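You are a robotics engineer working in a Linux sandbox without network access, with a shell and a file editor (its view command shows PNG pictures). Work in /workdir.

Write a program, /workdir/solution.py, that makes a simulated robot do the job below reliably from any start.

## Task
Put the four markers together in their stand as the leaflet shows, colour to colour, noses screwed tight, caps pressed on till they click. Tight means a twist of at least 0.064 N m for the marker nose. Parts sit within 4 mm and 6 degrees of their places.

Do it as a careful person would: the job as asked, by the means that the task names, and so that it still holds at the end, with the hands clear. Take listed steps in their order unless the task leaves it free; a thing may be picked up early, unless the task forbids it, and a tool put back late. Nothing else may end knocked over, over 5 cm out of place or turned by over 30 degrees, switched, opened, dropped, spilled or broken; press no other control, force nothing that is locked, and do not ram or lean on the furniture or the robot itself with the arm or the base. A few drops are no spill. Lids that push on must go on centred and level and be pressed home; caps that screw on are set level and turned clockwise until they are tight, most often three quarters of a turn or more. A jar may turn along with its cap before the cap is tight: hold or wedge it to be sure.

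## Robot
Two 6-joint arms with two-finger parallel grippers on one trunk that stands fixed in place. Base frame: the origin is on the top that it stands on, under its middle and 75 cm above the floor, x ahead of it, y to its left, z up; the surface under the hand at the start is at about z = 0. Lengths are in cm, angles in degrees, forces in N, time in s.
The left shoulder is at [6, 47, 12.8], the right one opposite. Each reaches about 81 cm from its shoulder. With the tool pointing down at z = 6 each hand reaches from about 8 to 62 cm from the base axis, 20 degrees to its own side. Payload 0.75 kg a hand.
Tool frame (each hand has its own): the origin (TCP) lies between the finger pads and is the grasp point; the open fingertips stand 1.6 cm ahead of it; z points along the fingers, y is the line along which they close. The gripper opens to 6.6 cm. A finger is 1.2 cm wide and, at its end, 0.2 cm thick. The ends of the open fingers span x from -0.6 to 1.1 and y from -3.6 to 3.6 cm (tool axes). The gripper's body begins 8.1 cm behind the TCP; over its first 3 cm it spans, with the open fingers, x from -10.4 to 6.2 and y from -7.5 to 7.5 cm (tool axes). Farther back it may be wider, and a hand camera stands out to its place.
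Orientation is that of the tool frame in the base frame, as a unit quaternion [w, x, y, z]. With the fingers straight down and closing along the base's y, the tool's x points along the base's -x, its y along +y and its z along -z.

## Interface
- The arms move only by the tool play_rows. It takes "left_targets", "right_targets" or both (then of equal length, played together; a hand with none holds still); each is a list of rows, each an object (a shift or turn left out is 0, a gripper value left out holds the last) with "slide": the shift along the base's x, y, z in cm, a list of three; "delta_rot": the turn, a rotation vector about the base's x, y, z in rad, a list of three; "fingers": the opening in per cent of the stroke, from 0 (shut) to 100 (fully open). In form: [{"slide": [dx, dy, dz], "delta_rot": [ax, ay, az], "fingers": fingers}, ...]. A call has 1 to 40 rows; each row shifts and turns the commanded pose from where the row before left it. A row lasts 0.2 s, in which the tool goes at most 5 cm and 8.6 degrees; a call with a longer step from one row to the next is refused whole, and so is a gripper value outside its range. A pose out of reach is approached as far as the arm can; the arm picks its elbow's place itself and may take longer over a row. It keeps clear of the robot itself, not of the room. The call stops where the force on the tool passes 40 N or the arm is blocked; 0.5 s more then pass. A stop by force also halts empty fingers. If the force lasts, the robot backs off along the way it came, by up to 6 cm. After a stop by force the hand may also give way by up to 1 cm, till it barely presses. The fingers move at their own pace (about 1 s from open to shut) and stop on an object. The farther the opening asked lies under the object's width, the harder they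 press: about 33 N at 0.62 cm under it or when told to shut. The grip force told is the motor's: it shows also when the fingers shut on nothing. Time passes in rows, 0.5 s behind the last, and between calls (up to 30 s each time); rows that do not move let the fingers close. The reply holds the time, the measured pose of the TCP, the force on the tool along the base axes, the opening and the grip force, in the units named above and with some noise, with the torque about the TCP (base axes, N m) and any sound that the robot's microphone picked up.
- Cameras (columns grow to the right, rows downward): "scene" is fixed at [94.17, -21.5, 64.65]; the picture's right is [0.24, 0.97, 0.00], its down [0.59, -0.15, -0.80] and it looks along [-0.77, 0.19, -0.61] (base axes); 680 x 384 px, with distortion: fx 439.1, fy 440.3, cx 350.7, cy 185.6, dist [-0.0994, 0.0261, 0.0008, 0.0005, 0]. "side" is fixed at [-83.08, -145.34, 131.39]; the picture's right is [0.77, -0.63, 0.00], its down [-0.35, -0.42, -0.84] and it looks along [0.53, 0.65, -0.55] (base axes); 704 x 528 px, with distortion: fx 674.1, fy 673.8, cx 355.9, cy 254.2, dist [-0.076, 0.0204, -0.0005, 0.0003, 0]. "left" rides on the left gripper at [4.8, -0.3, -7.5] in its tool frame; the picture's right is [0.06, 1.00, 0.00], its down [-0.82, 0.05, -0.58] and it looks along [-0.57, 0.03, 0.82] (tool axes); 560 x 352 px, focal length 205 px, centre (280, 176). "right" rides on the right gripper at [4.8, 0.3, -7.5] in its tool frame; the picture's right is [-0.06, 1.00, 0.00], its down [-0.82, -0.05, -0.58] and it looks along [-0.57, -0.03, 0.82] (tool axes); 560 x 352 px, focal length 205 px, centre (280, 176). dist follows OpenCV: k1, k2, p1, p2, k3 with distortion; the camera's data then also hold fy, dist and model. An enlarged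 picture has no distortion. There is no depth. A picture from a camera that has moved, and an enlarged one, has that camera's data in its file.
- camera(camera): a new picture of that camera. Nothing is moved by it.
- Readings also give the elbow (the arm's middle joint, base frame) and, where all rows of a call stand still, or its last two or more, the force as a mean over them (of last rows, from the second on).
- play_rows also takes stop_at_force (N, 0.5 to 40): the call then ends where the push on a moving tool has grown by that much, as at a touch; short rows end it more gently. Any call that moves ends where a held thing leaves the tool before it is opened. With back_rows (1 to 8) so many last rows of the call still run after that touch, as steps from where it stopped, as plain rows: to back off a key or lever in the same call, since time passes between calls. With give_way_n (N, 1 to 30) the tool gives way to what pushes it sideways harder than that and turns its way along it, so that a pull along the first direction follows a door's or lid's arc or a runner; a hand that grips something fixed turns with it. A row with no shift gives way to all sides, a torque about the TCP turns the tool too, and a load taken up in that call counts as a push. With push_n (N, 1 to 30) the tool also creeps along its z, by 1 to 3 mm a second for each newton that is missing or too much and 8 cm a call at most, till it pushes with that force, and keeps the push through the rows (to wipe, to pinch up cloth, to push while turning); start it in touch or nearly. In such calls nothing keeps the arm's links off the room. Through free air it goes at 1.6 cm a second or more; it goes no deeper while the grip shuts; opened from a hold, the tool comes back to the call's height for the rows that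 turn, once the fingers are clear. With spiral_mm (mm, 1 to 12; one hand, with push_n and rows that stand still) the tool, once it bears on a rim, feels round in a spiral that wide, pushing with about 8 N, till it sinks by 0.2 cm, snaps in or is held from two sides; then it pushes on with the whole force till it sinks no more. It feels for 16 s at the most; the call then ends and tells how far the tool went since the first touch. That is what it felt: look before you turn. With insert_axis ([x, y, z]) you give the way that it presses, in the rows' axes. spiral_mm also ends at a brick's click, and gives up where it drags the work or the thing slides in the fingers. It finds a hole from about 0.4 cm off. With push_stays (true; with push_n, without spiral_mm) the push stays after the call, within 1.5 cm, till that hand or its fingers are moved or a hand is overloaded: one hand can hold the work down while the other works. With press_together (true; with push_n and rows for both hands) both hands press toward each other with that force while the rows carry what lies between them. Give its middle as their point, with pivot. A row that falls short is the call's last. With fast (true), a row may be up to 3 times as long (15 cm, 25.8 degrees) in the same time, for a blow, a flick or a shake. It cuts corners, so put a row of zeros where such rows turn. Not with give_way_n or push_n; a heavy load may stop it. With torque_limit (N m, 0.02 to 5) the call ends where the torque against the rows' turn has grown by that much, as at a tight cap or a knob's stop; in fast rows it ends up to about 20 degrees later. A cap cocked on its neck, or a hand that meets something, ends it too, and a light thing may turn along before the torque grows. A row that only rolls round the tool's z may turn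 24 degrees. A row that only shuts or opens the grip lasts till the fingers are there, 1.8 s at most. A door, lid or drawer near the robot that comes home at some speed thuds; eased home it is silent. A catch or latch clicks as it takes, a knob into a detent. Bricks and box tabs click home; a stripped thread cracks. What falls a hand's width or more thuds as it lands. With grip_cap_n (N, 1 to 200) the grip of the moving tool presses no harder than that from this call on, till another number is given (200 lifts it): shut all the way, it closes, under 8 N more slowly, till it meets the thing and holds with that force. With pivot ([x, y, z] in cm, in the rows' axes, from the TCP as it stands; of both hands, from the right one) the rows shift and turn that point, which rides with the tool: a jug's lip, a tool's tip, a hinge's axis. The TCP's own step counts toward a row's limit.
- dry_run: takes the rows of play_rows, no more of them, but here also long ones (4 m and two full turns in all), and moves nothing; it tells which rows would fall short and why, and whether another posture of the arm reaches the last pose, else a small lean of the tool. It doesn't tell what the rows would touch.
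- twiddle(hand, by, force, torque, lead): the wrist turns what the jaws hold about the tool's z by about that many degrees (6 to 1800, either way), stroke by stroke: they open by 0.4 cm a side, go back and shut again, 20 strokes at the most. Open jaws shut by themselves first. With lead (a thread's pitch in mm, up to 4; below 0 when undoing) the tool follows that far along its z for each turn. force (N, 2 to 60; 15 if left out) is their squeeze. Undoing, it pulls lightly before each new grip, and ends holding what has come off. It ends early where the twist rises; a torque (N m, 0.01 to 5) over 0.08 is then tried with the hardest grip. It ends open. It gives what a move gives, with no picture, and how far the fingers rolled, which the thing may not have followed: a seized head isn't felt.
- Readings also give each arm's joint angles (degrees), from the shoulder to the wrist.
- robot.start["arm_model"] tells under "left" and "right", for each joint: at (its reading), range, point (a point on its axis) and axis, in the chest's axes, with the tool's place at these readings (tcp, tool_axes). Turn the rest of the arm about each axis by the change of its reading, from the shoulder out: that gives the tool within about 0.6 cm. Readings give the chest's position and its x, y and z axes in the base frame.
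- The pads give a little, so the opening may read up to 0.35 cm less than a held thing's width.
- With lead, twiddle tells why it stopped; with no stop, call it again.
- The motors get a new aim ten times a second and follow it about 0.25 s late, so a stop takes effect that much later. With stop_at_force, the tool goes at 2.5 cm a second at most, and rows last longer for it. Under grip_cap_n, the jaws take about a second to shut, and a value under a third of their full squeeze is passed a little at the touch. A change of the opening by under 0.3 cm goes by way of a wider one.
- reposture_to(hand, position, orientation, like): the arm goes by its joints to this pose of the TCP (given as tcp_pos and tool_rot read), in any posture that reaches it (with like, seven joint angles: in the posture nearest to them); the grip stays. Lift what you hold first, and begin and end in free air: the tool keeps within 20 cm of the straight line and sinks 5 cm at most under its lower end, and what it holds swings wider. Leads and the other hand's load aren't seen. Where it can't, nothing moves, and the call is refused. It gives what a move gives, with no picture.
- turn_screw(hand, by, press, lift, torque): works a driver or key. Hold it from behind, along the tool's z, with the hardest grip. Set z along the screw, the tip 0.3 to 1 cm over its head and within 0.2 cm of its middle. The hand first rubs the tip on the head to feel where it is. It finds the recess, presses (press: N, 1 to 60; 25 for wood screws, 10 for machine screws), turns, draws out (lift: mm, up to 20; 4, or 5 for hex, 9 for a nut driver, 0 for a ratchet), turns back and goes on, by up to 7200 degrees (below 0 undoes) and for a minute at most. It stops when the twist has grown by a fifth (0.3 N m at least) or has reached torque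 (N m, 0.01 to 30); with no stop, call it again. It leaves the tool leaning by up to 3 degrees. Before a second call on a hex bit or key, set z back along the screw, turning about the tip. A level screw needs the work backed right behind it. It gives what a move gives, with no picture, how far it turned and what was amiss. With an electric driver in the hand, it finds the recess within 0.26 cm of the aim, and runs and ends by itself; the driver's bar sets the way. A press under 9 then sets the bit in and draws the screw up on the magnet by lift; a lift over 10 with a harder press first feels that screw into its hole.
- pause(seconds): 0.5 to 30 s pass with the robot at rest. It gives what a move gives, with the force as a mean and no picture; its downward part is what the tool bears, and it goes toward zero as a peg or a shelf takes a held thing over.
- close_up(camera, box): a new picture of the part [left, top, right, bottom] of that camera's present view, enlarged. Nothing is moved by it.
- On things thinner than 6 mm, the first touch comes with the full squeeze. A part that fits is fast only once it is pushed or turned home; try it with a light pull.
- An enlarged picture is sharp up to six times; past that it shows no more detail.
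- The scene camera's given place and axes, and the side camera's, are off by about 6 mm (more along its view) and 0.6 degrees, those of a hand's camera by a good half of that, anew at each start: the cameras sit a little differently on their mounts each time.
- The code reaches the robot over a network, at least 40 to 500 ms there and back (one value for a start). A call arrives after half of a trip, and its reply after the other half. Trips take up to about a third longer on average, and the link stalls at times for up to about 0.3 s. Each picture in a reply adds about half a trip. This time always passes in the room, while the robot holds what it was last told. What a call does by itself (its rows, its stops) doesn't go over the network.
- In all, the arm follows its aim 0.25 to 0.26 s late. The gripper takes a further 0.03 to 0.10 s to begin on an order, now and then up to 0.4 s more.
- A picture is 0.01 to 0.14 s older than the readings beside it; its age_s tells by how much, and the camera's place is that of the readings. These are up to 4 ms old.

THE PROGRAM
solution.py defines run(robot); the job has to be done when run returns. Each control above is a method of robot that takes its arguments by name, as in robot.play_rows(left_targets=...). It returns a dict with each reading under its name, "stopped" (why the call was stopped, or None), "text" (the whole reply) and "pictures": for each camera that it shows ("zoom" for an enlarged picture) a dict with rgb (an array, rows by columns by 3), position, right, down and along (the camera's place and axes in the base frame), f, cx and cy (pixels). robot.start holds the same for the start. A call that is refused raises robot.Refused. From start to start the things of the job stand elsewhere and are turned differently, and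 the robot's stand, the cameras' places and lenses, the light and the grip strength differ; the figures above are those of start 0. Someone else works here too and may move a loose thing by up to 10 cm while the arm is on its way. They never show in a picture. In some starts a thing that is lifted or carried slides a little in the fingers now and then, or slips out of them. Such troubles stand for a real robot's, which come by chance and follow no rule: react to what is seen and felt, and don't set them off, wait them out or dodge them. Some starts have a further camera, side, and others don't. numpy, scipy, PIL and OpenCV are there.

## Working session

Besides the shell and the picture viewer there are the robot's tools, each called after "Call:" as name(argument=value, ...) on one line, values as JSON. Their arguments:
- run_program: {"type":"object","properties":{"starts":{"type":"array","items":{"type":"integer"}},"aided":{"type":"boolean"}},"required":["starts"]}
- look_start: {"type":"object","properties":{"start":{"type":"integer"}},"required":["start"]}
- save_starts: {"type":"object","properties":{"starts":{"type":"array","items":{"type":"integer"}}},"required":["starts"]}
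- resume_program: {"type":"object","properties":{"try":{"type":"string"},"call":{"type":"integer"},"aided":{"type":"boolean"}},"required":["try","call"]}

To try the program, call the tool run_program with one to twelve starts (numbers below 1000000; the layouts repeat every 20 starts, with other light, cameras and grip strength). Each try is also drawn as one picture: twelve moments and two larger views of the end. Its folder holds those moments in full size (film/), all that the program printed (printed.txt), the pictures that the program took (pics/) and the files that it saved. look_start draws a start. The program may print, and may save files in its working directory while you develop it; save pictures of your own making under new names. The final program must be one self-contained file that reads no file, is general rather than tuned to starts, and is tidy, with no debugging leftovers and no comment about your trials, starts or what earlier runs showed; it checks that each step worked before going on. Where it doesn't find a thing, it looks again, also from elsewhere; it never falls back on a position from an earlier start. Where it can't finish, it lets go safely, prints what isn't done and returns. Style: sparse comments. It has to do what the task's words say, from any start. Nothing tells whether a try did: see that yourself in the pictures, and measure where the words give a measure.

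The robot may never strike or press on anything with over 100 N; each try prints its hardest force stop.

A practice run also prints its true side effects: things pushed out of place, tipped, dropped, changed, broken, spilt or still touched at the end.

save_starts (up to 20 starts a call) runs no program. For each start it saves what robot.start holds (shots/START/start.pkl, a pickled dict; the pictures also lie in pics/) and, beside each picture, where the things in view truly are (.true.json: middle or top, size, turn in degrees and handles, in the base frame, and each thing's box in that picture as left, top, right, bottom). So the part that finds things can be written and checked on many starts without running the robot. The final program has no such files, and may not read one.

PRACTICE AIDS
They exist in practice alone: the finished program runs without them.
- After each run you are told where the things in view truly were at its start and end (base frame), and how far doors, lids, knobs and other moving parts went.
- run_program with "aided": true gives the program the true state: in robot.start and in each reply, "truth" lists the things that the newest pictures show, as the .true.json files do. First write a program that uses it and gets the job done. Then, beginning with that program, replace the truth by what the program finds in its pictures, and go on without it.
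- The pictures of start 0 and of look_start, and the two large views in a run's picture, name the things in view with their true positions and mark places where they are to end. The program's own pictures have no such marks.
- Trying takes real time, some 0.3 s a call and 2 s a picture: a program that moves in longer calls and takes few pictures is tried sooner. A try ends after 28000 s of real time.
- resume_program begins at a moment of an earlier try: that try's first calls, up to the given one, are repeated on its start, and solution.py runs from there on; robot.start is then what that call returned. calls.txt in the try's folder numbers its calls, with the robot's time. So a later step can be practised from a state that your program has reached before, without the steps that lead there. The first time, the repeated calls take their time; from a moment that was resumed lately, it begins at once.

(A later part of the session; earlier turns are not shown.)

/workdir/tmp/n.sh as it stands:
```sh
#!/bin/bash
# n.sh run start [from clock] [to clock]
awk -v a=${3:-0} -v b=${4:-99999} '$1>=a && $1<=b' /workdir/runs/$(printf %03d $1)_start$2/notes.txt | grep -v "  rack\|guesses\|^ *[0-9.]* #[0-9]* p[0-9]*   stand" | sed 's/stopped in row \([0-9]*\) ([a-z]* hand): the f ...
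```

Call:
run_program(starts=[612,613,614,615,616,617,618,619,621,623,628,631], aided=true)

```text
start 612: the program ran to its end; ended at 1669 s after 824 calls; force stops 0; side effects: none; picture: runs/030_start612/film.png
truly, at the start (base frame, cm): marker stand middle [32.7, 7.6, 1.9], turned 101.0 degrees; marker barrel middle [41.3, 34.1, 5.6], turned -90.0 degrees; ink cartridge middle [35.5, 27.0, 6.1], turned -90.0 degrees; marker barrel middle [29.7, 34.0, 5.6], turned -90.0 degrees; ink cartridge middle [47.1, 27.1, 6.1], turned -90.0 degrees; marker barrel middle [47.1, 34.1, 5.6], turned -90.0 degrees; ink cartridge middle [29.7, 27.0, 6.1], turned -90.0 degrees; marker barrel middle [35.5, 34.0, 5.6], turned -90.0 degrees; ink cartridge middle [41.3, 27.1, 6.1], turned -90.0 degrees; marker nose middle [49.4, 0.7, 3.0], turned 114.0 degrees; nib cap middle [52.2, -30.4, 2.0], turned -172.0 degrees; marker nose middle [18.5, 1.0, 3.0], turned 77.0 degrees; nib cap middle [48.9, -25.6, 2.0], turned 98.0 degrees; marker nose middle [43.0, -0.4, 3.0], turned 114.0 degrees; nib cap middle [22.9, -20.9, 2.0], turned -81.0 degrees; marker nose middle [34.1, -33.5, 3.0], turned -78.0 degrees
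truly, at the end (base frame, cm): marker stand middle [32.7, 7.6, 1.9], turned 101.0 degrees; marker barrel middle [34.0, -2.3, 5.5], turned 46.0 degrees; ink cartridge middle [34.0, -2.2, 6.4], turned -34.0 degrees; marker barrel middle [32.7, 4.1, 5.5], turned 156.0 degrees; ink cartridge middle [32.7, 4.2, 6.4], turned 89.0 degrees; marker barrel middle [31.5, 10.7, 5.5], turned 103.0 degrees; ink cartridge middle [31.6, 10.7, 6.4], turned 87.0 degrees; marker barrel middle [30.1, 17.1, 5.5], turned 70.0 degrees; ink cartridge middle [30.1, 17.1, 6.4], turned 53.0 degrees; marker nose middle [34.0, -2.3, 12.4], turned -67.0 degrees; nib cap middle [34.0, -2.3, 14.2], turned -157.0 degrees; marker nose middle [32.7, 4.1, 12.4], turned -81.0 degrees; nib cap middle [32.7, 4.1, 14.2], turned -125.0 degrees; marker nose middle [31.5, 10.7, 12.4], turned -83.0 degrees; nib cap middle [31.5, 10.7, 14.2], turned 39.0 degrees; marker nose middle [30.1, 17.1, 12.4], turned 2.0 degrees
all four markers are assembled
clock 1668 cpu 229 real 2301 pics 144

start 613: the program ran to its end; ended at 522 s after 313 calls; force stops 0; side effects: pens red barrel is still touched; picture: runs/030_start613/film.png
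truly, at the start (base frame, cm): marker stand middle [15.6, 12.4, 1.9], turned 10.0 degrees; marker barrel middle [31.9, 34.0, 5.6], turned -90.0 degrees; ink cartridge middle [26.1, 27.0, 6.1], turned -90.0 degrees; marker barrel middle [20.3, 34.0, 5.6], turned -90.0 degrees; ink cartridge middle [37.7, 27.0, 6.1], turned -90.0 degrees; marker barrel middle [37.7, 34.0, 5.6], turned -90.0 degrees; ink cartridge middle [20.3, 27.0, 6.1], turned -90.0 degrees; marker barrel middle [26.1, 34.0, 5.6], turned -90.0 degrees; ink cartridge middle [31.9, 27.0, 6.1], turned -90.0 degrees; marker nose middle [15.7, -28.8, 3.0], turned -53.0 degrees; nib cap middle [31.2, -31.1, 2.0], turned -126.0 degrees; marker nose middle [35.1, -18.6, 3.8], turned 150.0 degrees; nib cap middle [35.1, -4.4, 2.0], turned 23.0 degrees; marker nose middle [44.3, -18.7, 3.0], turned -17.0 degrees; nib cap middle [12.6, -0.5, 2.0], turned -174.0 degrees; marker nose middle [28.7, -2.9, 3.0], turned 142.0 degrees
truly, at the end (base frame, cm): marker stand middle [15.6, 12.4, 1.9], turned 10.0 degrees; marker barrel middle [5.7, 11.2, 5.5], turned 167.0 degrees; ink cartridge middle [26.1, 27.0, 6.1], turned -90.0 degrees; marker barrel middle [24.9, 45.9, 30.1], turned -126.0 degrees; ink cartridge middle [37.7, 27.0, 6.1], turned -90.0 degrees; marker barrel middle [18.7, 13.6, 5.5], turned -151.0 degrees; ink cartridge middle [20.3, 27.0, 6.1], turned -90.0 degrees; marker barrel middle [25.1, 14.8, 5.5], turned 105.0 degrees; ink cartridge middle [31.9, 27.0, 6.1], turned -90.0 degrees; marker nose middle [15.7, -28.8, 3.0], turned -53.0 degrees; nib cap middle [31.2, -31.1, 2.0], turned -126.0 degrees; marker nose middle [35.1, -18.6, 3.8], turned 150.0 degrees; nib cap middle [35.1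, -4.4, 2.0], turned 23.0 degrees; marker nose middle [44.3, -18.7, 3.0], turned -17.0 degrees; nib cap middle [12.6, -0.5, 2.0], turned -174.0 degrees; marker nose middle [28.7, -2.9, 3.0], turned 142.0 degrees
red barrel: the right hand cannot watch the red barrel go in
red barrel: there is no place to set the red barrel down
red barrel: there is no place to set the red barrel down
^
  File "solution.py", line 2279, in attempt
    step(*arguments)
    ~~~~^^^^^^^^^^^^
  File "solution.py", line 2301, in work
    self.clear_hands()
    ~~~~~~~~~~~~~~~~^^
  File "solution.py", line 2289, in clear_hands
    self.attempt(self.withdraw, arm)
    ~~~~~~~~~~~~^^^^^^^^^^^^^^^^^^^^
  File "solution.py", line 2282, in attempt
    note("TROUBLE", trouble)  #D
    ~~~~^^^^^^^^^^^^^^^^^^^^
  File "solution.py", line 2325, in note
    if DEV['troubles']>MAX_TROUBLES: raise RuntimeError('dev cap')
                                     ^^^^^^^^^^^^^^^^^^^^^^^^^^^^^
RuntimeError: dev cap

clock 522 cpu 62 real 767 pics 39

start 614: the program ran to its end; ended at 1122 s after 560 calls; force stops 0; side effects: pens black nose is still touched; picture: runs/030_start614/film.png
truly, at the start (base frame, cm): marker stand middle [20.7, 13.7, 1.9], turned -165.0 degrees; marker barrel middle [36.9, 34.0, 5.6], turned -90.0 degrees; ink cartridge middle [31.1, 27.0, 6.1], turned -90.0 degrees; marker barrel middle [25.3, 34.0, 5.6], turned -90.0 degrees; ink cartridge middle [42.7, 27.0, 6.1], turned -90.0 degrees; marker barrel middle [42.7, 34.0, 5.6], turned -90.0 degrees; ink cartridge middle [25.3, 27.0, 6.1], turned -90.0 degrees; marker barrel middle [31.1, 34.0, 5.6], turned -90.0 degrees; ink cartridge middle [36.9, 27.0, 6.1], turned -90.0 degrees; marker nose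 middle [16.1, -13.5, 1.1], turned -127.0 degrees; nib cap middle [29.8, -2.0, 2.0], turned -167.0 degrees; marker nose middle [45.0, 12.6, 3.0], turned 9.0 degrees; nib cap middle [45.2, 4.4, 2.0], turned 156.0 degrees; marker nose middle [49.6, -32.0, 3.0], turned 50.0 degrees; nib cap middle [20.2, -24.8, 1.1], turned -32.0 degrees; marker nose middle [23.9, 0.5, 3.0], turned -77.0 degrees
truly, at the end (base frame, cm): marker stand middle [20.8, 13.4, 1.9], turned -166.0 degrees; marker barrel middle [27.5, 12.9, 4.8], turned -59.0 degrees; ink cartridge middle [26.6, 12.3, 4.7], turned -59.0 degrees; marker barrel middle [24.2, 13.6, 5.5], turned -76.0 degrees; ink cartridge middle [24.2, 13.6, 6.4], turned -100.0 degrees; marker barrel middle [17.7, 12.0, 5.5], turned -121.0 degrees; ink cartridge middle [17.7, 11.9, 6.4], turned -114.0 degrees; marker barrel middle [11.4, 10.5, 5.5], turned -104.0 degrees; ink cartridge middle [11.4, 10.4, 6.4], turned -128.0 degrees; marker nose middle [31.1, 11.8, 21.3], turned -31.0 degrees; nib cap middle [29.8, -2.0, 2.0], turned -167.0 degrees; marker nose middle [45.0, 12.6, 3.0], turned 9.0 degrees; nib cap middle [49.9, 3.1, 2.3], turned -133.0 degrees; marker nose middle [49.6, -32.0, 3.0], turned 50.0 degrees; nib cap middle [20.2, -24.8, 1.1], turned -32.0 degrees; marker nose middle [23.9, 0.5, 3.0], turned -77.0 degrees
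black nose: the left arm was stopped: stopped in row 16 (left hand): the arm was blocked; the commanded pose is now the measured one
black nose: the black nose does not go in
black nose: the black nose is not in the fingers as it should be
black nose: the black nose is not in the fingers as it should be
black nose: the black nose is not in the fingers as it should be
^
  File "solution.py", line 2279, in attempt
    step(*arguments)
    ~~~~^^^^^^^^^^^^
  File "solution.py", line 2301, in work
    self.clear_hands()
    ~~~~~~~~~~~~~~~~^^
  File "solution.py", line 2289, in clear_hands
    self.attempt(self.withdraw, arm)
    ~~~~~~~~~~~~^^^^^^^^^^^^^^^^^^^^
  File "solution.py", line 2282, in attempt
    note("TROUBLE", trouble)  #D
    ~~~~^^^^^^^^^^^^^^^^^^^^
  File "solution.py", line 2325, in note
    if DEV['troubles']>MAX_TROUBLES: raise RuntimeError('dev cap')
                                     ^^^^^^^^^^^^^^^^^^^^^^^^^^^^^
RuntimeError: dev cap

clock 1122 cpu 245 real 1781 pics 165

start 615: the program ran to its end; ended at 1396 s after 766 calls; force stops 0; side effects: none; picture: runs/030_start615/film.png
truly, at the start (base frame, cm): marker stand middle [21.0, 9.2, 1.9], turned -165.0 degrees; marker barrel middle [36.9, 29.0, 5.6], turned -90.0 degrees; ink cartridge middle [31.1, 22.0, 6.1], turned -90.0 degrees; marker barrel middle [25.3, 29.0, 5.6], turned -90.0 degrees; ink cartridge middle [42.7, 22.0, 6.1], turned -90.0 degrees; marker barrel middle [42.7, 29.0, 5.6], turned -90.0 degrees; ink cartridge middle [25.3, 22.0, 6.1], turned -90.0 degrees; marker barrel middle [31.1, 29.0, 5.6], turned -90.0 degrees; ink cartridge middle [36.9, 22.0, 6.1], turned -90.0 degrees; marker nose middle [18.2, -3.0, 3.0], turned -57.0 degrees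; nib cap middle [29.2, -26.2, 2.8], turned 111.0 degrees; marker nose middle [22.2, -26.9, 3.8], turned -52.0 degrees; nib cap middle [17.9, -17.2, 2.0], turned 115.0 degrees; marker nose middle [37.0, -32.4, 3.0], turned -78.0 degrees; nib cap middle [40.1, -23.6, 2.8], turned -112.0 degrees; marker nose middle [36.5, -37.8, 3.0], turned 155.0 degrees
truly, at the end (base frame, cm): marker stand middle [21.0, 9.2, 1.9], turned -165.0 degrees; marker barrel middle [30.7, 11.3, 5.5], turned 142.0 degrees; ink cartridge middle [30.7, 11.3, 6.4], turned -172.0 degrees; marker barrel middle [24.3, 9.5, 5.5], turned 141.0 degrees; ink cartridge middle [24.3, 9.4, 6.4], turned 98.0 degrees; marker barrel middle [18.0, 7.8, 5.5], turned 111.0 degrees; ink cartridge middle [18.0, 7.7, 6.4], turned 147.0 degrees; marker barrel middle [11.5, 6.0, 5.5], turned 101.0 degrees; ink cartridge middle [11.5, 6.0, 6.4], turned 132.0 degrees; marker nose middle [30.7, 11.3, 12.4], turned -123.0 degrees; nib cap middle [30.7, 11.3, 14.2], turned 6.0 degrees; marker nose middle [24.3, 9.5, 12.4], turned -120.0 degrees; nib cap middle [24.3, 9.5, 14.2], turned 9.0 degrees; marker nose middle [18.0, 7.8, 12.4], turned 82.0 degrees; nib cap middle [18.0, 7.8, 14.2], turned -68.0 degrees; marker nose middle [11.5, 6.0, 12.4], turned -27.0 degrees
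all four markers are assembled
clock 1396 cpu 225 real 2017 pics 134

start 616: the program ran to its end; ended at 1901 s after 825 calls; force stops 0; side effects: none; picture: runs/030_start616/film.png
truly, at the start (base frame, cm): marker stand middle [23.2, 6.7, 1.9], turned 16.0 degrees; marker barrel middle [31.9, 29.0, 5.6], turned -90.0 degrees; ink cartridge middle [26.1, 22.0, 6.1], turned -90.0 degrees; marker barrel middle [20.3, 29.0, 5.6], turned -90.0 degrees; ink cartridge middle [37.7, 22.0, 6.1], turned -90.0 degrees; marker barrel middle [37.7, 29.0, 5.6], turned -90.0 degrees; ink cartridge middle [20.3, 22.0, 6.1], turned -90.0 degrees; marker barrel middle [26.1, 29.0, 5.6], turned -90.0 degrees; ink cartridge middle [31.9, 22.0, 6.1], turned -90.0 degrees; marker nose middle [23.6, -25.6, 3.8], turned -62.0 degrees; nib cap middle [32.6, -7.3, 2.0], turned -14.0 degrees; marker nose middle [19.5, -10.5, 3.0], turned -46.0 degrees; nib cap middle [34.0, -24.8, 2.8], turned 46.0 degrees; marker nose middle [35.9, -32.4, 3.0], turned -120.0 degrees; nib cap middle [28.9, -16.1, 2.8], turned -159.0 degrees; marker nose middle [46.7, -25.4, 3.0], turned 132.0 degrees
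truly, at the end (base frame, cm): marker stand middle [23.2, 6.7, 1.9], turned 16.0 degrees; marker barrel middle [13.5, 4.6, 5.5], turned -58.0 degrees; ink cartridge middle [13.5, 4.7, 6.4], turned -123.0 degrees; marker barrel middle [19.8, 6.4, 5.5], turned 173.0 degrees; ink cartridge middle [19.9, 6.4, 6.4], turned -95.0 degrees; marker barrel middle [26.2, 8.2, 5.5], turned 31.0 degrees; ink cartridge middle [26.2, 8.2, 6.4], turned 77.0 degrees; marker barrel middle [32.6, 10.0, 5.5], turned -65.0 degrees; ink cartridge middle [32.6, 10.0, 6.4], turned -53.0 degrees; marker nose middle [13.5, 4.6, 12.4], turned 3.0 degrees; nib cap middle [13.5, 4.6, 14.2], turned 17.0 degrees; marker nose middle [19.8, 6.4, 12.4], turned 95.0 degrees; nib cap middle [19.8, 6.4, 14.2], turned 75.0 degrees; marker nose middle [26.2, 8.2, 12.4], turned 19.0 degrees; nib cap middle [26.2, 8.2, 14.2], turned 111.0 degrees; marker nose middle [32.6, 10.0, 12.4], turned -144.0 degrees
all four markers are assembled
clock 1900 cpu 225 real 2491 pics 138

start 617: the program ran to its end; ended at 1776 s after 824 calls; force stops 0; side effects: none; picture: runs/030_start617/film.png
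truly, at the start (base frame, cm): marker stand middle [28.6, -4.5, 1.9], turned 160.0 degrees; marker barrel middle [41.9, 24.0, 5.6], turned -90.0 degrees; ink cartridge middle [36.1, 17.0, 6.1], turned -90.0 degrees; marker barrel middle [30.3, 24.0, 5.6], turned -90.0 degrees; ink cartridge middle [47.7, 17.0, 6.1], turned -90.0 degrees; marker barrel middle [47.7, 24.0, 5.6], turned -90.0 degrees; ink cartridge middle [30.3, 17.0, 6.1], turned -90.0 degrees; marker barrel middle [36.1, 24.0, 5.6], turned -90.0 degrees; ink cartridge middle [41.9, 17.0, 6.1], turned -90.0 degrees; marker nose middle [39.0, 7.1, 3.0], turned -10.0 degrees; nib cap middle [56.8, -32.2, 2.0], turned 124.0 degrees; marker nose middle [22.6, -28.5, 3.0], turned -8.0 degrees; nib cap middle [26.5, -23.3, 2.8], turned 67.0 degrees; marker nose middle [39.5, -19.4, 3.8], turned 21.0 degrees; nib cap middle [52.6, -24.4, 1.2], turned 102.0 degrees; marker nose middle [46.8, -10.0, 3.0], turned 165.0 degrees
truly, at the end (base frame, cm): marker stand middle [28.6, -4.5, 1.9], turned 160.0 degrees; marker barrel middle [37.6, -8.5, 5.5], turned 149.0 degrees; ink cartridge middle [37.7, -8.5, 6.4], turned -96.0 degrees; marker barrel middle [31.5, -6.2, 5.5], turned -47.0 degrees; ink cartridge middle [31.5, -6.2, 6.4], turned -27.0 degrees; marker barrel middle [25.3, -3.9, 5.5], turned -12.0 degrees; ink cartridge middle [25.3, -3.9, 6.4], turned 18.0 degrees; marker barrel middle [19.2, -1.7, 5.5], turned 93.0 degrees; ink cartridge middle [19.1, -1.6, 6.4], turned 68.0 degrees; marker nose middle [37.6, -8.5, 12.4], turned 108.0 degrees; nib cap middle [37.6, -8.5, 14.2], turned 153.0 degrees; marker nose middle [31.5, -6.2, 12.4], turned -58.0 degrees; nib cap middle [31.5, -6.2,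 14.2], turned 170.0 degrees; marker nose middle [25.3, -3.9, 12.4], turned -21.0 degrees; nib cap middle [25.3, -3.9, 14.2], turned -102.0 degrees; marker nose middle [19.2, -1.7, 12.4], turned 141.0 degrees
all four markers are assembled
clock 1776 cpu 215 real 2393 pics 138

start 618: the program ran to its end; ended at 1619 s after 846 calls; force stops 0; side effects: none; picture: runs/030_start618/film.png
truly, at the start (base frame, cm): marker stand middle [26.1, 1.4, 1.9], turned -174.0 degrees; marker barrel middle [31.9, 29.0, 5.6], turned -90.0 degrees; ink cartridge middle [26.1, 22.0, 6.1], turned -90.0 degrees; marker barrel middle [20.3, 29.0, 5.6], turned -90.0 degrees; ink cartridge middle [37.7, 22.0, 6.1], turned -90.0 degrees; marker barrel middle [37.7, 29.0, 5.6], turned -90.0 degrees; ink cartridge middle [20.3, 22.0, 6.1], turned -90.0 degrees; marker barrel middle [26.1, 29.0, 5.6], turned -90.0 degrees; ink cartridge middle [31.9, 22.0, 6.1], turned -90.0 degrees; marker nose middle [13.3, -20.7, 3.0], turned -175.0 degrees; nib cap middle [35.8, -23.1, 2.8], turned -19.0 degrees; marker nose middle [38.9, -16.1, 3.8], turned -112.0 degrees; nib cap middle [20.4, -15.4, 2.8], turned -25.0 degrees; marker nose middle [38.4, 12.3, 3.0], turned 14.0 degrees; nib cap middle [18.6, -31.0, 1.1], turned -178.0 degrees; marker nose middle [30.2, -10.1, 3.0], turned 56.0 degrees
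truly, at the end (base frame, cm): marker stand middle [26.1, 1.4, 1.9], turned -174.0 degrees; marker barrel middle [36.0, 1.8, 5.5], turned -12.0 degrees; ink cartridge middle [36.0, 1.9, 6.4], turned 4.0 degrees; marker barrel middle [29.5, 1.1, 5.5], turned 93.0 degrees; ink cartridge middle [29.5, 1.1, 6.4], turned 24.0 degrees; marker barrel middle [23.0, 0.5, 5.5], turned -40.0 degrees; ink cartridge middle [23.0, 0.4, 6.4], turned 42.0 degrees; marker barrel middle [16.3, -0.3, 5.5], turned 20.0 degrees; ink cartridge middle [16.3, -0.3, 6.4], turned -152.0 degrees; marker nose middle [36.0, 1.8, 12.4], turned 40.0 degrees; nib cap middle [36.0, 1.8, 14.2], turned -110.0 degrees; marker nose middle [29.5, 1.1, 12.4], turned 61.0 degrees; nib cap middle [29.5, 1.1, 14.2], turned -33.0 degrees; marker nose middle [23.0, 0.5, 12.4], turned -133.0 degrees; nib cap middle [23.0, 0.5, 14.2], turned 14.0 degrees; marker nose middle [16.3, -0.3, 12.4], turned 130.0 degrees
all four markers are assembled
clock 1619 cpu 234 real 2232 pics 140

start 619: the program ran to its end; ended at 1543 s after 734 calls; force stops 0; side effects: none; picture: runs/030_start619/film.png
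truly, at the start (base frame, cm): marker stand middle [24.5, 1.4, 1.9], turned -95.0 degrees; marker barrel middle [32.4, 28.8, 5.6], turned -91.0 degrees; ink cartridge middle [26.4, 22.0, 6.1], turned -91.0 degrees; marker barrel middle [20.8, 29.1, 5.6], turned -91.0 degrees; ink cartridge middle [38.0, 21.7, 6.1], turned -91.0 degrees; marker barrel middle [38.2, 28.7, 5.6], turned -91.0 degrees; ink cartridge middle [20.6, 22.1, 6.1], turned -91.0 degrees; marker barrel middle [26.6, 29.0, 5.6], turned -91.0 degrees; ink cartridge middle [32.2, 21.8, 6.1], turned -91.0 degrees; marker nose middle [29.5, -40.6, 3.0], turned -80.0 degrees; nib cap middle [15.8, -9.9, 2.0], turned 93.0 degrees; marker nose middle [33.5, -32.9, 3.0], turned 166.0 degrees; nib cap middle [39.9, 9.7, 2.0], turned -175.0 degrees; marker nose middle [33.5, -1.5, 3.0], turned 71.0 degrees; nib cap middle [36.5, 14.6, 2.0], turned 164.0 degrees; marker nose middle [14.7, 7.9, 3.0], turned 3.0 degrees
truly, at the end (base frame, cm): marker stand middle [24.5, 1.4, 1.9], turned -95.0 degrees; marker barrel middle [25.9, 11.1, 5.5], turned -78.0 degrees; ink cartridge middle [26.0, 11.1, 6.4], turned 110.0 degrees; marker barrel middle [25.3, 4.7, 5.5], turned 155.0 degrees; ink cartridge middle [25.3, 4.7, 6.4], turned -125.0 degrees; marker barrel middle [24.7, -1.9, 5.5], turned 59.0 degrees; ink cartridge middle [24.8, -1.9, 6.4], turned 97.0 degrees; marker barrel middle [24.1, -8.6, 5.5], turned 60.0 degrees; ink cartridge middle [24.1, -8.6, 6.4], turned -25.0 degrees; marker nose middle [25.9, 11.1, 12.4], turned -97.0 degrees; nib cap middle [25.9, 11.1, 14.2], turned 80.0 degrees; marker nose middle [25.3, 4.7, 12.4], turned 140.0 degrees; nib cap middle [25.3, 4.7, 14.2], turned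 -158.0 degrees; marker nose middle [24.7, -1.9, 12.4], turned -19.0 degrees; nib cap middle [24.7, -1.9, 14.2], turned 120.0 degrees; marker nose middle [24.1, -8.6, 12.4], turned -171.0 degrees
all four markers are assembled
clock 1543 cpu 227 real 2108 pics 134

start 621: the program ran to its end; ended at 1501 s after 762 calls; force stops 0; side effects: none; picture: runs/030_start621/film.png
truly, at the start (base frame, cm): marker stand middle [23.8, 2.1, 1.9], turned -27.0 degrees; marker barrel middle [36.9, 24.0, 5.6], turned -90.0 degrees; ink cartridge middle [31.1, 17.0, 6.1], turned -90.0 degrees; marker barrel middle [25.3, 24.0, 5.6], turned -90.0 degrees; ink cartridge middle [42.7, 17.0, 6.1], turned -90.0 degrees; marker barrel middle [42.7, 24.0, 5.6], turned -90.0 degrees; ink cartridge middle [25.3, 17.0, 6.1], turned -90.0 degrees; marker barrel middle [31.1, 24.0, 5.6], turned -90.0 degrees; ink cartridge middle [36.9, 17.0, 6.1], turned -90.0 degrees; marker nose middle [45.2, -42.6, 1.1], turned 42.0 degrees; nib cap middle [38.0, -32.8, 2.8], turned 147.0 degrees; marker nose middle [23.3, -36.1, 3.0], turned 81.0 degrees; nib cap middle [36.7, -13.2, 2.0], turned 171.0 degrees; marker nose middle [53.4, -27.8, 3.0], turned -34.0 degrees; nib cap middle [45.2, 2.4, 2.0], turned -44.0 degrees; marker nose middle [32.4, -13.7, 3.0], turned -88.0 degrees
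truly, at the end (base frame, cm): marker stand middle [23.8, 2.1, 1.9], turned -27.0 degrees; marker barrel middle [15.3, 7.1, 5.5], turned 140.0 degrees; ink cartridge middle [15.3, 7.0, 6.4], turned 46.0 degrees; marker barrel middle [21.1, 4.1, 5.5], turned 63.0 degrees; ink cartridge middle [21.1, 4.2, 6.4], turned 48.0 degrees; marker barrel middle [27.0, 1.1, 5.5], turned 51.0 degrees; ink cartridge middle [27.1, 1.1, 6.4], turned 79.0 degrees; marker barrel middle [33.0, -1.8, 5.5], turned 10.0 degrees; ink cartridge middle [33.0, -1.8, 6.4], turned 58.0 degrees; marker nose middle [15.3, 7.1, 12.4], turned -135.0 degrees; nib cap middle [15.3, 7.1, 14.2], turned 73.0 degrees; marker nose middle [21.1, 4.1, 12.4], turned -140.0 degrees; nib cap middle [21.1, 4.1, 14.2], turned -161.0 degrees; marker nose middle [27.0, 1.1, 12.4], turned 134.0 degrees; nib cap middle [27.0, 1.1, 14.2], turned -59.0 degrees; marker nose middle [33.0, -1.8, 12.4], turned -46.0 degrees
all four markers are assembled
clock 1501 cpu 236 real 2151 pics 135

start 623: the program ran to its end; ended at 1705 s after 763 calls; force stops 0; side effects: none; picture: runs/030_start623/film.png
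truly, at the start (base frame, cm): marker stand middle [24.0, 5.8, 1.9], turned 144.0 degrees; marker barrel middle [41.9, 34.0, 5.6], turned -90.0 degrees; ink cartridge middle [36.1, 27.0, 6.1], turned -90.0 degrees; marker barrel middle [30.3, 34.0, 5.6], turned -90.0 degrees; ink cartridge middle [47.7, 27.0, 6.1], turned -90.0 degrees; marker barrel middle [47.7, 34.0, 5.6], turned -90.0 degrees; ink cartridge middle [30.3, 27.0, 6.1], turned -90.0 degrees; marker barrel middle [36.1, 34.0, 5.6], turned -90.0 degrees; ink cartridge middle [41.9, 27.0, 6.1], turned -90.0 degrees; marker nose middle [34.6, -34.8, 3.0], turned -121.0 degrees; nib cap middle [42.7, 1.7, 2.0], turned -142.0 degrees; marker nose middle [45.1, -6.7, 3.0], turned 167.0 degrees; nib cap middle [25.0, -6.0, 1.1], turned -98.0 degrees; marker nose middle [21.7, -19.7, 3.0], turned -130.0 degrees; nib cap middle [48.2, -0.6, 2.0], turned 63.0 degrees; marker nose middle [58.5, -21.2, 3.0], turned -82.0 degrees
truly, at the end (base frame, cm): marker stand middle [24.0, 5.7, 1.9], turned 144.0 degrees; marker barrel middle [31.6, -0.6, 5.5], turned 0.0 degrees; ink cartridge middle [31.6, -0.6, 6.4], turned 36.0 degrees; marker barrel middle [26.3, 3.3, 5.5], turned 91.0 degrees; ink cartridge middle [26.3, 3.3, 6.4], turned 40.0 degrees; marker barrel middle [20.9, 7.2, 5.5], turned 45.0 degrees; ink cartridge middle [20.9, 7.2, 6.4], turned 31.0 degrees; marker barrel middle [15.6, 11.1, 5.5], turned 49.0 degrees; ink cartridge middle [15.6, 11.1, 6.4], turned 52.0 degrees; marker nose middle [31.6, -0.6, 12.4], turned -49.0 degrees; nib cap middle [31.6, -0.6, 14.2], turned 175.0 degrees; marker nose middle [26.3, 3.3, 12.4], turned 14.0 degrees; nib cap middle [26.3, 3.3, 14.2], turned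 -80.0 degrees; marker nose middle [20.9, 7.2, 12.4], turned -71.0 degrees; nib cap middle [20.9, 7.2, 14.2], turned 93.0 degrees; marker nose middle [15.6, 11.1, 12.4], turned 148.0 degrees
all four markers are assembled
clock 1705 cpu 229 real 2307 pics 138

start 628: the program ran to its end; ended at 1705 s after 793 calls; force stops 0; side effects: none; picture: runs/030_start628/film.png
truly, at the start (base frame, cm): marker stand middle [22.2, -3.0, 1.9], turned 35.0 degrees; marker barrel middle [41.9, 24.0, 5.6], turned -90.0 degrees; ink cartridge middle [36.1, 17.0, 6.1], turned -90.0 degrees; marker barrel middle [30.3, 24.0, 5.6], turned -90.0 degrees; ink cartridge middle [47.7, 17.0, 6.1], turned -90.0 degrees; marker barrel middle [47.7, 24.0, 5.6], turned -90.0 degrees; ink cartridge middle [30.3, 17.0, 6.1], turned -90.0 degrees; marker barrel middle [36.1, 24.0, 5.6], turned -90.0 degrees; ink cartridge middle [41.9, 17.0, 6.1], turned -90.0 degrees; marker nose middle [45.3, 0.7, 3.0], turned 71.0 degrees; nib cap middle [32.2, -35.0, 1.1], turned 177.0 degrees; marker nose middle [51.6, 5.6, 3.0], turned -63.0 degrees; nib cap middle [50.4, -10.6, 2.0], turned 63.0 degrees; marker nose middle [46.1, -29.1, 3.8], turned 35.0 degrees; nib cap middle [25.3, -39.7, 2.0], turned 77.0 degrees; marker nose middle [23.0, -19.7, 3.0], turned -110.0 degrees
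truly, at the end (base frame, cm): marker stand middle [22.1, -3.0, 1.9], turned 35.0 degrees; marker barrel middle [13.7, -8.3, 5.5], turned 47.0 degrees; ink cartridge middle [13.7, -8.2, 6.4], turned 33.0 degrees; marker barrel middle [19.0, -4.4, 5.5], turned 69.0 degrees; ink cartridge middle [19.0, -4.3, 6.4], turned 57.0 degrees; marker barrel middle [24.5, -0.6, 5.5], turned -132.0 degrees; ink cartridge middle [24.4, -0.6, 6.4], turned 77.0 degrees; marker barrel middle [29.9, 3.3, 5.5], turned -75.0 degrees; ink cartridge middle [29.9, 3.2, 6.4], turned -104.0 degrees; marker nose middle [13.7, -8.3, 12.4], turned -67.0 degrees; nib cap middle [13.7, -8.3, 14.2], turned 135.0 degrees; marker nose middle [19.0, -4.4, 12.4], turned 77.0 degrees; nib cap middle [19.0, -4.4, 14.2], turned 93.0 degrees; marker nose middle [24.5, -0.6, 12.4], turned -66.0 degrees; nib cap middle [24.5, -0.6, 14.2], turned -71.0 degrees; marker nose middle [29.9, 3.3, 12.4], turned -52.0 degrees
black cartridge: the right arm was stopped: stopped in row 20 (right hand): the arm was blocked (arm near the robot's body); the commanded pose is now the measured one
all four markers are assembled
clock 1704 cpu 232 real 2303 pics 145

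start 631: the program ran to its end; ended at 1720 s after 914 calls; force stops 0; side effects: none; picture: runs/030_start631/film.png
truly, at the start (base frame, cm): marker stand middle [35.2, 0.2, 1.9], turned 173.0 degrees; marker barrel middle [41.9, 24.0, 5.6], turned -90.0 degrees; ink cartridge middle [36.1, 17.0, 6.1], turned -90.0 degrees; marker barrel middle [30.3, 24.0, 5.6], turned -90.0 degrees; ink cartridge middle [47.7, 17.0, 6.1], turned -90.0 degrees; marker barrel middle [47.7, 24.0, 5.6], turned -90.0 degrees; ink cartridge middle [30.3, 17.0, 6.1], turned -90.0 degrees; marker barrel middle [36.1, 24.0, 5.6], turned -90.0 degrees; ink cartridge middle [41.9, 17.0, 6.1], turned -90.0 degrees; marker nose middle [44.1, -28.9, 3.8], turned 36.0 degrees; nib cap middle [31.2, -14.5, 2.0], turned 138.0 degrees; marker nose middle [32.8, -41.2, 3.0], turned -23.0 degrees; nib cap middle [25.2, -40.0, 2.0], turned -151.0 degrees; marker nose middle [49.5, -30.9, 3.8], turned -120.0 degrees; nib cap middle [32.4, -22.7, 2.8], turned -78.0 degrees; marker nose middle [33.8, 9.8, 3.0], turned -71.0 degrees
truly, at the end (base frame, cm): marker stand middle [35.3, 0.2, 1.9], turned 173.0 degrees; marker barrel middle [45.0, -1.6, 5.5], turned -172.0 degrees; ink cartridge middle [45.0, -1.5, 6.4], turned -51.0 degrees; marker barrel middle [38.4, -0.8, 5.5], turned 67.0 degrees; ink cartridge middle [38.4, -0.8, 6.4], turned 49.0 degrees; marker barrel middle [31.8, 0.0, 5.5], turned 44.0 degrees; ink cartridge middle [31.9, 0.0, 6.4], turned 61.0 degrees; marker barrel middle [25.3, 0.9, 5.5], turned -38.0 degrees; ink cartridge middle [25.3, 0.9, 6.4], turned 21.0 degrees; marker nose middle [45.0, -1.6, 12.4], turned -106.0 degrees; nib cap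 middle [45.0, -1.6, 14.2], turned -100.0 degrees; marker nose middle [38.4, -0.8, 12.4], turned -45.0 degrees; nib cap middle [38.4, -0.8, 14.2], turned -14.0 degrees; marker nose middle [31.8, 0.0, 12.4], turned -15.0 degrees; nib cap middle [31.8, 0.0, 14.2], turned -48.0 degrees; marker nose middle [25.3, 0.9, 12.4], turned -157.0 degrees
all four markers are assembled
clock 1720 cpu 214 real 2408 pics 132
```

```bash
cd /workdir/tmp; ./n.sh 30 613 | grep -v -E "over|enter|rack|guesses|shift" | cut -c1-220 | tail -42; echo; ./n.sh 30 614 | grep -A60 "pick black nose" | cut -c1-220 | head -70
```

```text
 464.3 #267 p38 ! ["right hand out of reach, approached as far as the arm can: row 1 (row 1: the arm would meet the robot's body; short by 2.6 cm and 4.0 degrees)"] None
 465.5 #268 p38 ! ["right hand out of reach, approached as far as the arm can: row 1 (row 1: the arm would meet the robot's body; short by 2.3 cm and 4.0 degrees)"] None
 466.7 #269 p38 ! ["right hand out of reach, approached as far as the arm can: row 1 (row 1: the arm would meet the robot's body; short by 2.4 cm and 4.0 degrees)"] None
 469.3 #271 p38 ! ["right hand out of reach, approached as far as the arm can: row 1 (row 1: the arm would meet the robot's body; short by 2.5 cm and 4.0 degrees)"] None
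 470.4 #272 p38 ! ["right hand out of reach, approached as far as the arm can: row 1 (row 1: the arm would meet the robot's body; short by 2.5 cm and 4.0 degrees)"] None
 471.6 #273 p38 ! ["right hand out of reach, approached as far as the arm can: row 1 (row 1: the arm would meet the robot's body; short by 2.4 cm and 4.0 degrees)"] None
 472.8 #274 p38 ! ["right hand out of reach, approached as far as the arm can: row 1 (row 1: the arm would meet the robot's body; short by 2.3 cm and 4.0 degrees)"] None
 473.9 #275 p38 ! ["right hand out of reach, approached as far as the arm can: row 1 (row 1: the arm would meet the robot's body; short by 2.9 cm and 4.0 degrees)"] None
 475.0 #276 p38 ! ["right hand out of reach, approached as far as the arm can: row 1 (row 1: the arm would meet the robot's body; short by 2.7 cm and 4.0 degrees)"] None
 477.6 #278 p38 ! ["right hand out of reach, approached as far as the arm can: row 1 (row 1: the arm would meet the robot's body; short by 2.7 cm and 4.0 degrees)"] None
 478.8 #279 p38 ! ["right hand out of reach, approached as far as the arm can: row 1 (row 1: the arm would meet the robot's body; short by 2.7 cm and 4.0 degrees)"] None
 479.9 #280 p38 ! ["right hand out of reach, approached as far as the arm can: row 1 (row 1: the arm would meet the robot's body; short by 2.8 cm and 4.0 degrees)"] None
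 481.1 #281 p38 ! ["right hand out of reach, approached as far as the arm can: row 1 (row 1: the arm would meet the robot's body; short by 2.7 cm and 4.0 degrees)"] None
 482.3 #282 p38 ! ["right hand out of reach, approached as far as the arm can: row 1 (row 1: the arm would meet the robot's body; short by 4.2 cm and 7.0 degrees)"] None
 483.5 #283 p38 ! ["right hand out of reach, approached as far as the arm can: row 1 (row 1: the arm would meet the robot's body; short by 4.1 cm and 7.0 degrees)"] None
 486.1 #285 p38 ! ["right hand out of reach, approached as far as the arm can: row 1 (row 1: the arm would meet the robot's body; short by 4.1 cm and 7.0 degrees)"] None
 487.2 #286 p38 ! ["right hand out of reach, approached as far as the arm can: row 1 (row 1: the arm would meet the robot's body; short by 4.3 cm and 7.0 degrees)"] None
 488.4 #287 p38 ! ["right hand out of reach, approached as far as the arm can: row 1 (row 1: the arm would meet the robot's body; short by 4.0 cm and 7.0 degrees)"] None
 489.6 #288 p38 ! ["right hand out of reach, approached as far as the arm can: row 1 (row 1: the arm would meet the robot's body; short by 4.1 cm and 7.0 degrees)"] None
 490.8 #289 p38 ! ["right hand out of reach, approached as far as the arm can: row 1 (row 1: the arm would meet the robot's body; short by 3.6 cm and 7.0 degrees)"] None
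 491.9 #290 p38 ! ["right hand out of reach, approached as far as the arm can: row 1 (row 1: the arm would meet the robot's body; short by 3.7 cm and 7.0 degrees)"] None
 494.5 #292 p38 ! ["right hand out of reach, approached as far as the arm can: row 1 (row 1: the arm would meet the robot's body; short by 3.7 cm and 7.0 degrees)"] None
 495.7 #293 p38 ! ["right hand out of reach, approached as far as the arm can: row 1 (row 1: the arm would meet the robot's body; short by 3.5 cm and 7.0 degrees)"] None
 496.9 #294 p38 ! ["right hand out of reach, approached as far as the arm can: row 1 (row 1: the arm would meet the robot's body; short by 3.6 cm and 7.0 degrees)"] None
 498.1 #295 p38 ! ["right hand out of reach, approached as far as the arm can: row 1 (row 1: the arm would meet the robot's body; short by 3.5 cm and 7.0 degrees)"] None
 499.2 #296 p38 ! ["right hand out of reach, approached as far as the arm can: row 1 (row 1: the arm would meet the robot's body; short by 1.6 cm and 4.0 degrees)"] None
 500.4 #297 p38 ! ["right hand out of reach, approached as far as the arm can: row 1 (row 1: the arm would meet the robot's body; short by 1.7 cm and 4.0 degrees)"] None
 502.9 #299 p38 ! ["right hand out of reach, approached as far as the arm can: row 1 (row 1: the arm would meet the robot's body; short by 1.6 cm and 4.0 degrees)"] None
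 504.1 #300 p38 ! ["right hand out of reach, approached as far as the arm can: row 1 (row 1: the arm would meet the robot's body; short by 1.6 cm and 4.0 degrees)"] None
 505.4 #301 p38 ! ["right hand out of reach, approached as far as the arm can: row 1 (row 1: the arm would meet the robot's body; short by 1.7 cm and 4.0 degrees)"] None
 506.6 #302 p38 ! ["right hand out of reach, approached as far as the arm can: row 1 (row 1: the arm would meet the robot's body; short by 1.7 cm and 4.0 degrees)"] None
 507.8 #303 p38 ! ["right hand out of reach, approached as far as the arm can: row 1 (row 1: the arm would meet the robot's body; short by 2.4 cm and 4.0 degrees)"] None
 509.0 #304 p38 ! ["right hand out of reach, approached as far as the arm can: row 1 (row 1: the arm would meet the robot's body; short by 2.5 cm and 4.0 degrees)"] None
 511.8 #306 p38 ! ["right hand out of reach, approached as far as the arm can: row 1 (row 1: the arm would meet the robot's body; short by 2.4 cm and 4.0 degrees)"] None
 513.0 #307 p38 ! ["right hand out of reach, approached as far as the arm can: row 1 (row 1: the arm would meet the robot's body; short by 2.5 cm and 4.0 degrees)"] None
 514.2 #308 p38 ! ["right hand out of reach, approached as far as the arm can: row 1 (row 1: the arm would meet the robot's body; short by 2.5 cm and 4.0 degrees)"] None
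 515.4 #309 p38 ! ["right hand out of reach, approached as far as the arm can: row 1 (row 1: the arm would meet the robot's body; short by 2.5 cm and 4.0 degrees)"] None
 515.4 #309 p38 TROUBLE no free way for the right arm
 515.4 #309 p38 TROUBLE there is no place to set the red barrel down
 518.7 #311 p38 TROUBLE there is no place to set the red barrel down
 521.7 #313 p38 TROUBLE there is no place to set the red barrel down
 521.7 #313 p38 Traceback (most recent call last):

 523.3 #298 p72 pick black nose [ 15.41 -13.84 1.07] right lean 66 spin 0
 531.1 #300 p73 sight black nose [ 0.81 -0.43 -0.19] [-0.95 -0.1 -0.3 ] share 0.83 agree 0.89 [0.83 0.82 0.82 0.83 0.83 0.06 0.13 0.11 0.1 0.34]
 536.3 #302 p73 at grip [-0.01 0.04 0.04]
 539.6 #304 p73 insert black nose [29.55 15.42 10.25] spin 105
 556.9 #310 p75 shift [-0. -0.35 -0. ]
 556.9 #310 p75 align [0.55 0.99 0.82 0.82] agree 0.92 slid [-0.11 0.03 -0.2 ] tilt [ 1.37 -2.07] miss [-0.28 0.18 5.53] tool [-0.1 -0.08 -0.19]
 568.2 #311 p75 ! ['left hand out of reach, approached as far as the arm can: row 31 (row 31: the arm is stretched; short by 1.3 cm and 6.0 degrees)'] None
 572.1 #312 p75 ! ['left hand out of reach, approached as far as the arm can: row 5 (row 5: the arm is stretched; short by 1.1 cm and 1.0 degrees)'] None
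 577.5 #313 p75 ! ['left hand out of reach, approached as far as the arm can: row 18 (row 18: the arm is stretched; short by 0.9 cm and 2.0 degrees)'] None
 582.0 #314 p75 ! [] stopped in row 16 (left hand): the arm was blocked; the commanded pose is now the measured one
 582.0 #314 p75 TROUBLE the left arm was stopped: stopped in row 16 (left hand): the arm was blocked; the commanded pose is now the measured one
 618.6 #334 p82 stand [19.98 13.31 3.7 ] -164.752841787992 0.992816091954023
 618.6 #334 p82 stock [49.67 9.42 0.7 ] [array([33.2, 30. , 0. ]), array([ 33.2, -16.4, 0. ])] [] [('black barrel', [29.7, 15.3, 5.5]), ('red barrel', [23.3, 13.6, 5.5]), ('green barrel', [1
 618.6 #334 p82 insert black nose [29.69 15.33 10.25] spin 30
 635.5 #339 p84 shift [-0.7 -0. 0. ]
 635.5 #339 p84 align [0.84 0.99 0.88 0.83] agree 0.93 slid [ 0.09 0.01 -0.18] tilt [0.28 0.66] miss [ 0.26 -0.71 5.37] tool [ 0. -0.48 0.11]
 641.1 #342 p86 shift [-0.7 -0. 0. ]
 641.1 #342 p86 align [0.8 0.92 0.84 0.9 ] agree 0.94 slid [-0.03 -0. 0.07] tilt [0.17 0.2 ] miss [ 0.04 -0.14 1.64] tool [-0.02 -0.6 0.13]
 648.0 #345 p86 over [ 0.53 -0.45 -2.73]
 649.5 #346 p86 over [ 0.91 -0.08 -1.89]
 653.1 #349 p86 over [-0.12 -0.08 -3.7 ]
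 655.5 #350 p86 enter [-0.52 0.47 -1.37] None [-0.2, 2.3, 0.5]
 657.5 #351 p86 enter [-0.53 -0.11 1.73] None [-0.3, 0.6, 2.2]
 658.8 #352 p86 enter [-0.56 -0.45 1.91] None [-0.5, 3.1, 5.3]
 660.2 #355 p88 shift [0. 0.35 0. ]
 660.2 #355 p88 align [0.68 0.94 0.77 0. ] agree 0.92 slid [ 0.28 0.03 -0.2 ] tilt [ 0.52 -0.18] miss [-0.35 0.47 -0.02] tool [-0.09 -0.08 0.48]
 669.2 #360 p90 shift [-0.35 -0. -0. ]
 669.2 #360 p90 align [0.65 0.94 0.53 0.07] agree 0.91 slid [-0.02 -0. 0.06] tilt [1.08 0.65] miss [0.03 0.12 1.16] tool [ 0.06 -0.39 -0.06]
 676.8 #364 p92 shift [-0.35 -0.7 -0. ]
 676.8 #364 p92 align [0.56 0.96 0.58 0.5 ] agree 0.78 slid [-0.12 -0.05 -0.09] tilt [3.8 2.58] miss [-0.09 0.26 0.59] tool [-0.04 -0.2 -0.73]
 686.7 #368 p94 shift [-0.7 -0.7 -0. ]
 686.7 #368 p94 align [0.51 0.98 0.52 0.54] agree 0.81 slid [-0.14 -0.01 0.23] tilt [ 0.14 -0.26] miss [0.35 0.09 0.86] tool [ 0.11 -0.65 -0.57]
 691.8 #369 p94 over [-3.35 0.51 -4.18]
 693.4 #370 p94 over [-1.4 1.02 -2.65]
 695.0 #371 p94 over [ 0.18 0.76 -3.23]
 701.5 #377 p94 over [ 0.1 0.1 -5.27]
 704.1 #378 p94 enter [-0.08 0.35 1.29] None [0.6, 0.7, 0.9]
 705.6 #379 p94 enter [-0.47 0.18 7.65] None [-0.8, -0.8, 1.8]
 707.0 #382 p96 shift [ 0.35 -0. -0. ]
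 707.0 #382 p96 align [0.31 0.91 0.79 0. ] agree 0.71 slid [ 0.6 -0.05 -0.46] tilt [-0.29 0.56] miss [-0.34 0.51 -0.55] tool [0.05 0.27 0.18]
 720.9 #389 p98 shift [ 0.7 -0.7 -0. ]
 720.9 #389 p98 align [0.47 0.99 0.6 0.39] agree 0.86 slid [ 0.04 0.01 -0.06] tilt [ 0.57 -0.79] miss [0.15 1.18 2.02] tool [-0.03 0.43 -0.6 ]
 736.0 #395 p100 shift [-0.35 -0.35 -0. ]
 736.0 #395 p100 align [0.57 0.98 0.48 0.45] agree 0.87 slid [ 0.01 0. -0.06] tilt [-0.06 -1.23] miss [-0.18 0.47 2.2 ] tool [ 0.05 -0.01 -0.41]
 744.9 #400 p102 shift [0. 0.35 0. ]
 744.9 #400 p102 align [0.56 0.94 0.45 0.33] agree 0.91 slid [-0.23 0.03 -0. ] tilt [-0.22 -3.98] miss [-0.04 0.28 2.95] tool [-0.16 0.08 0.37]
 754.4 #405 p104 shift [-0.7 -0.7 -0. ]
 754.4 #405 p104 align [0.58 0.97 0.5 0.23] agree 0.84 slid [-0.58 -0.03 -0.42] tilt [ 3.61 -0.61] miss [ 0.36 -0.05 2.24] tool [ 0.43 -0.45 -0.53]
 764.0 #410 p106 shift [-0.35 0.35 0. ]
 764.0 #410 p106 align [0.66 0.99 0.4 0.39] agree 0.95 slid [ 0.39 0.02 -0.06] tilt [-4.24 -0.07] miss [-0.35 0.03 2.72] tool [ 0.1 -0.3 0.32]
 773.2 #415 p108 shift [0.7 0. 0. ]
 773.2 #415 p108 align [0.52 0.97 0.39 0.62] agree 0.91 slid [-0.11 -0.04 -0.17] tilt [-2.29 2.06] miss [-1.03 1.04 2.48] tool [-0.09 0.52 0.06]
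 782.4 #420 p110 shift [0. 0.35 0. ]
 782.4 #420 p110 align [0.48 0.99 0.39 0.36] agree 0.94 slid [-0.17 0.11 -0.02] tilt [-3.11 -3.32] miss [-0.11 -0.15 2.27] tool [ 0.06 -0.06 0.31]
 791.5 #425 p112 shift [-0.35 0.35 0. ]
 791.5 #425 p112 align [0.45 0.97 0.36 0.38] agree 0.99 slid [-0.25 0.06 -0.43] tilt [-2.45 -2.82] miss [-0.34 -0.17 2.25] tool [-0.01 -0.09 0.27]
 791.5 #425 p112 TROUBLE the black nose does not go in
 830.5 #445 p119 stand [20.14 13.03 3.7 ] -166.2066485004739 0.99568345323741
 830.5 #445 p119 stock [49.69 9.42 0.7 ] [array([33.2, 30. , 0. ]), array([ 33.2, -16.4, 0. ])] [('cap', 'red')] [('black barrel', [29.9, 14.8, 5.5]), ('red barrel', [23.5, 13.2, 5.5]), ('gr
 857.5 #459 p126 stand [20.14 13.03 3.7 ] -166.3030614154245 0.9356548069644209
 857.5 #459 p126 stock [49.71 9.46 0.7 ] [array([33.2, 30. , 0. ]), array([ 33.2, -16.8, 0. ])] [] [('black barrel', [29.9, 14.8, 5.5]), ('red barrel', [23.5, 13.2, 5.5]), ('green barrel', [
```

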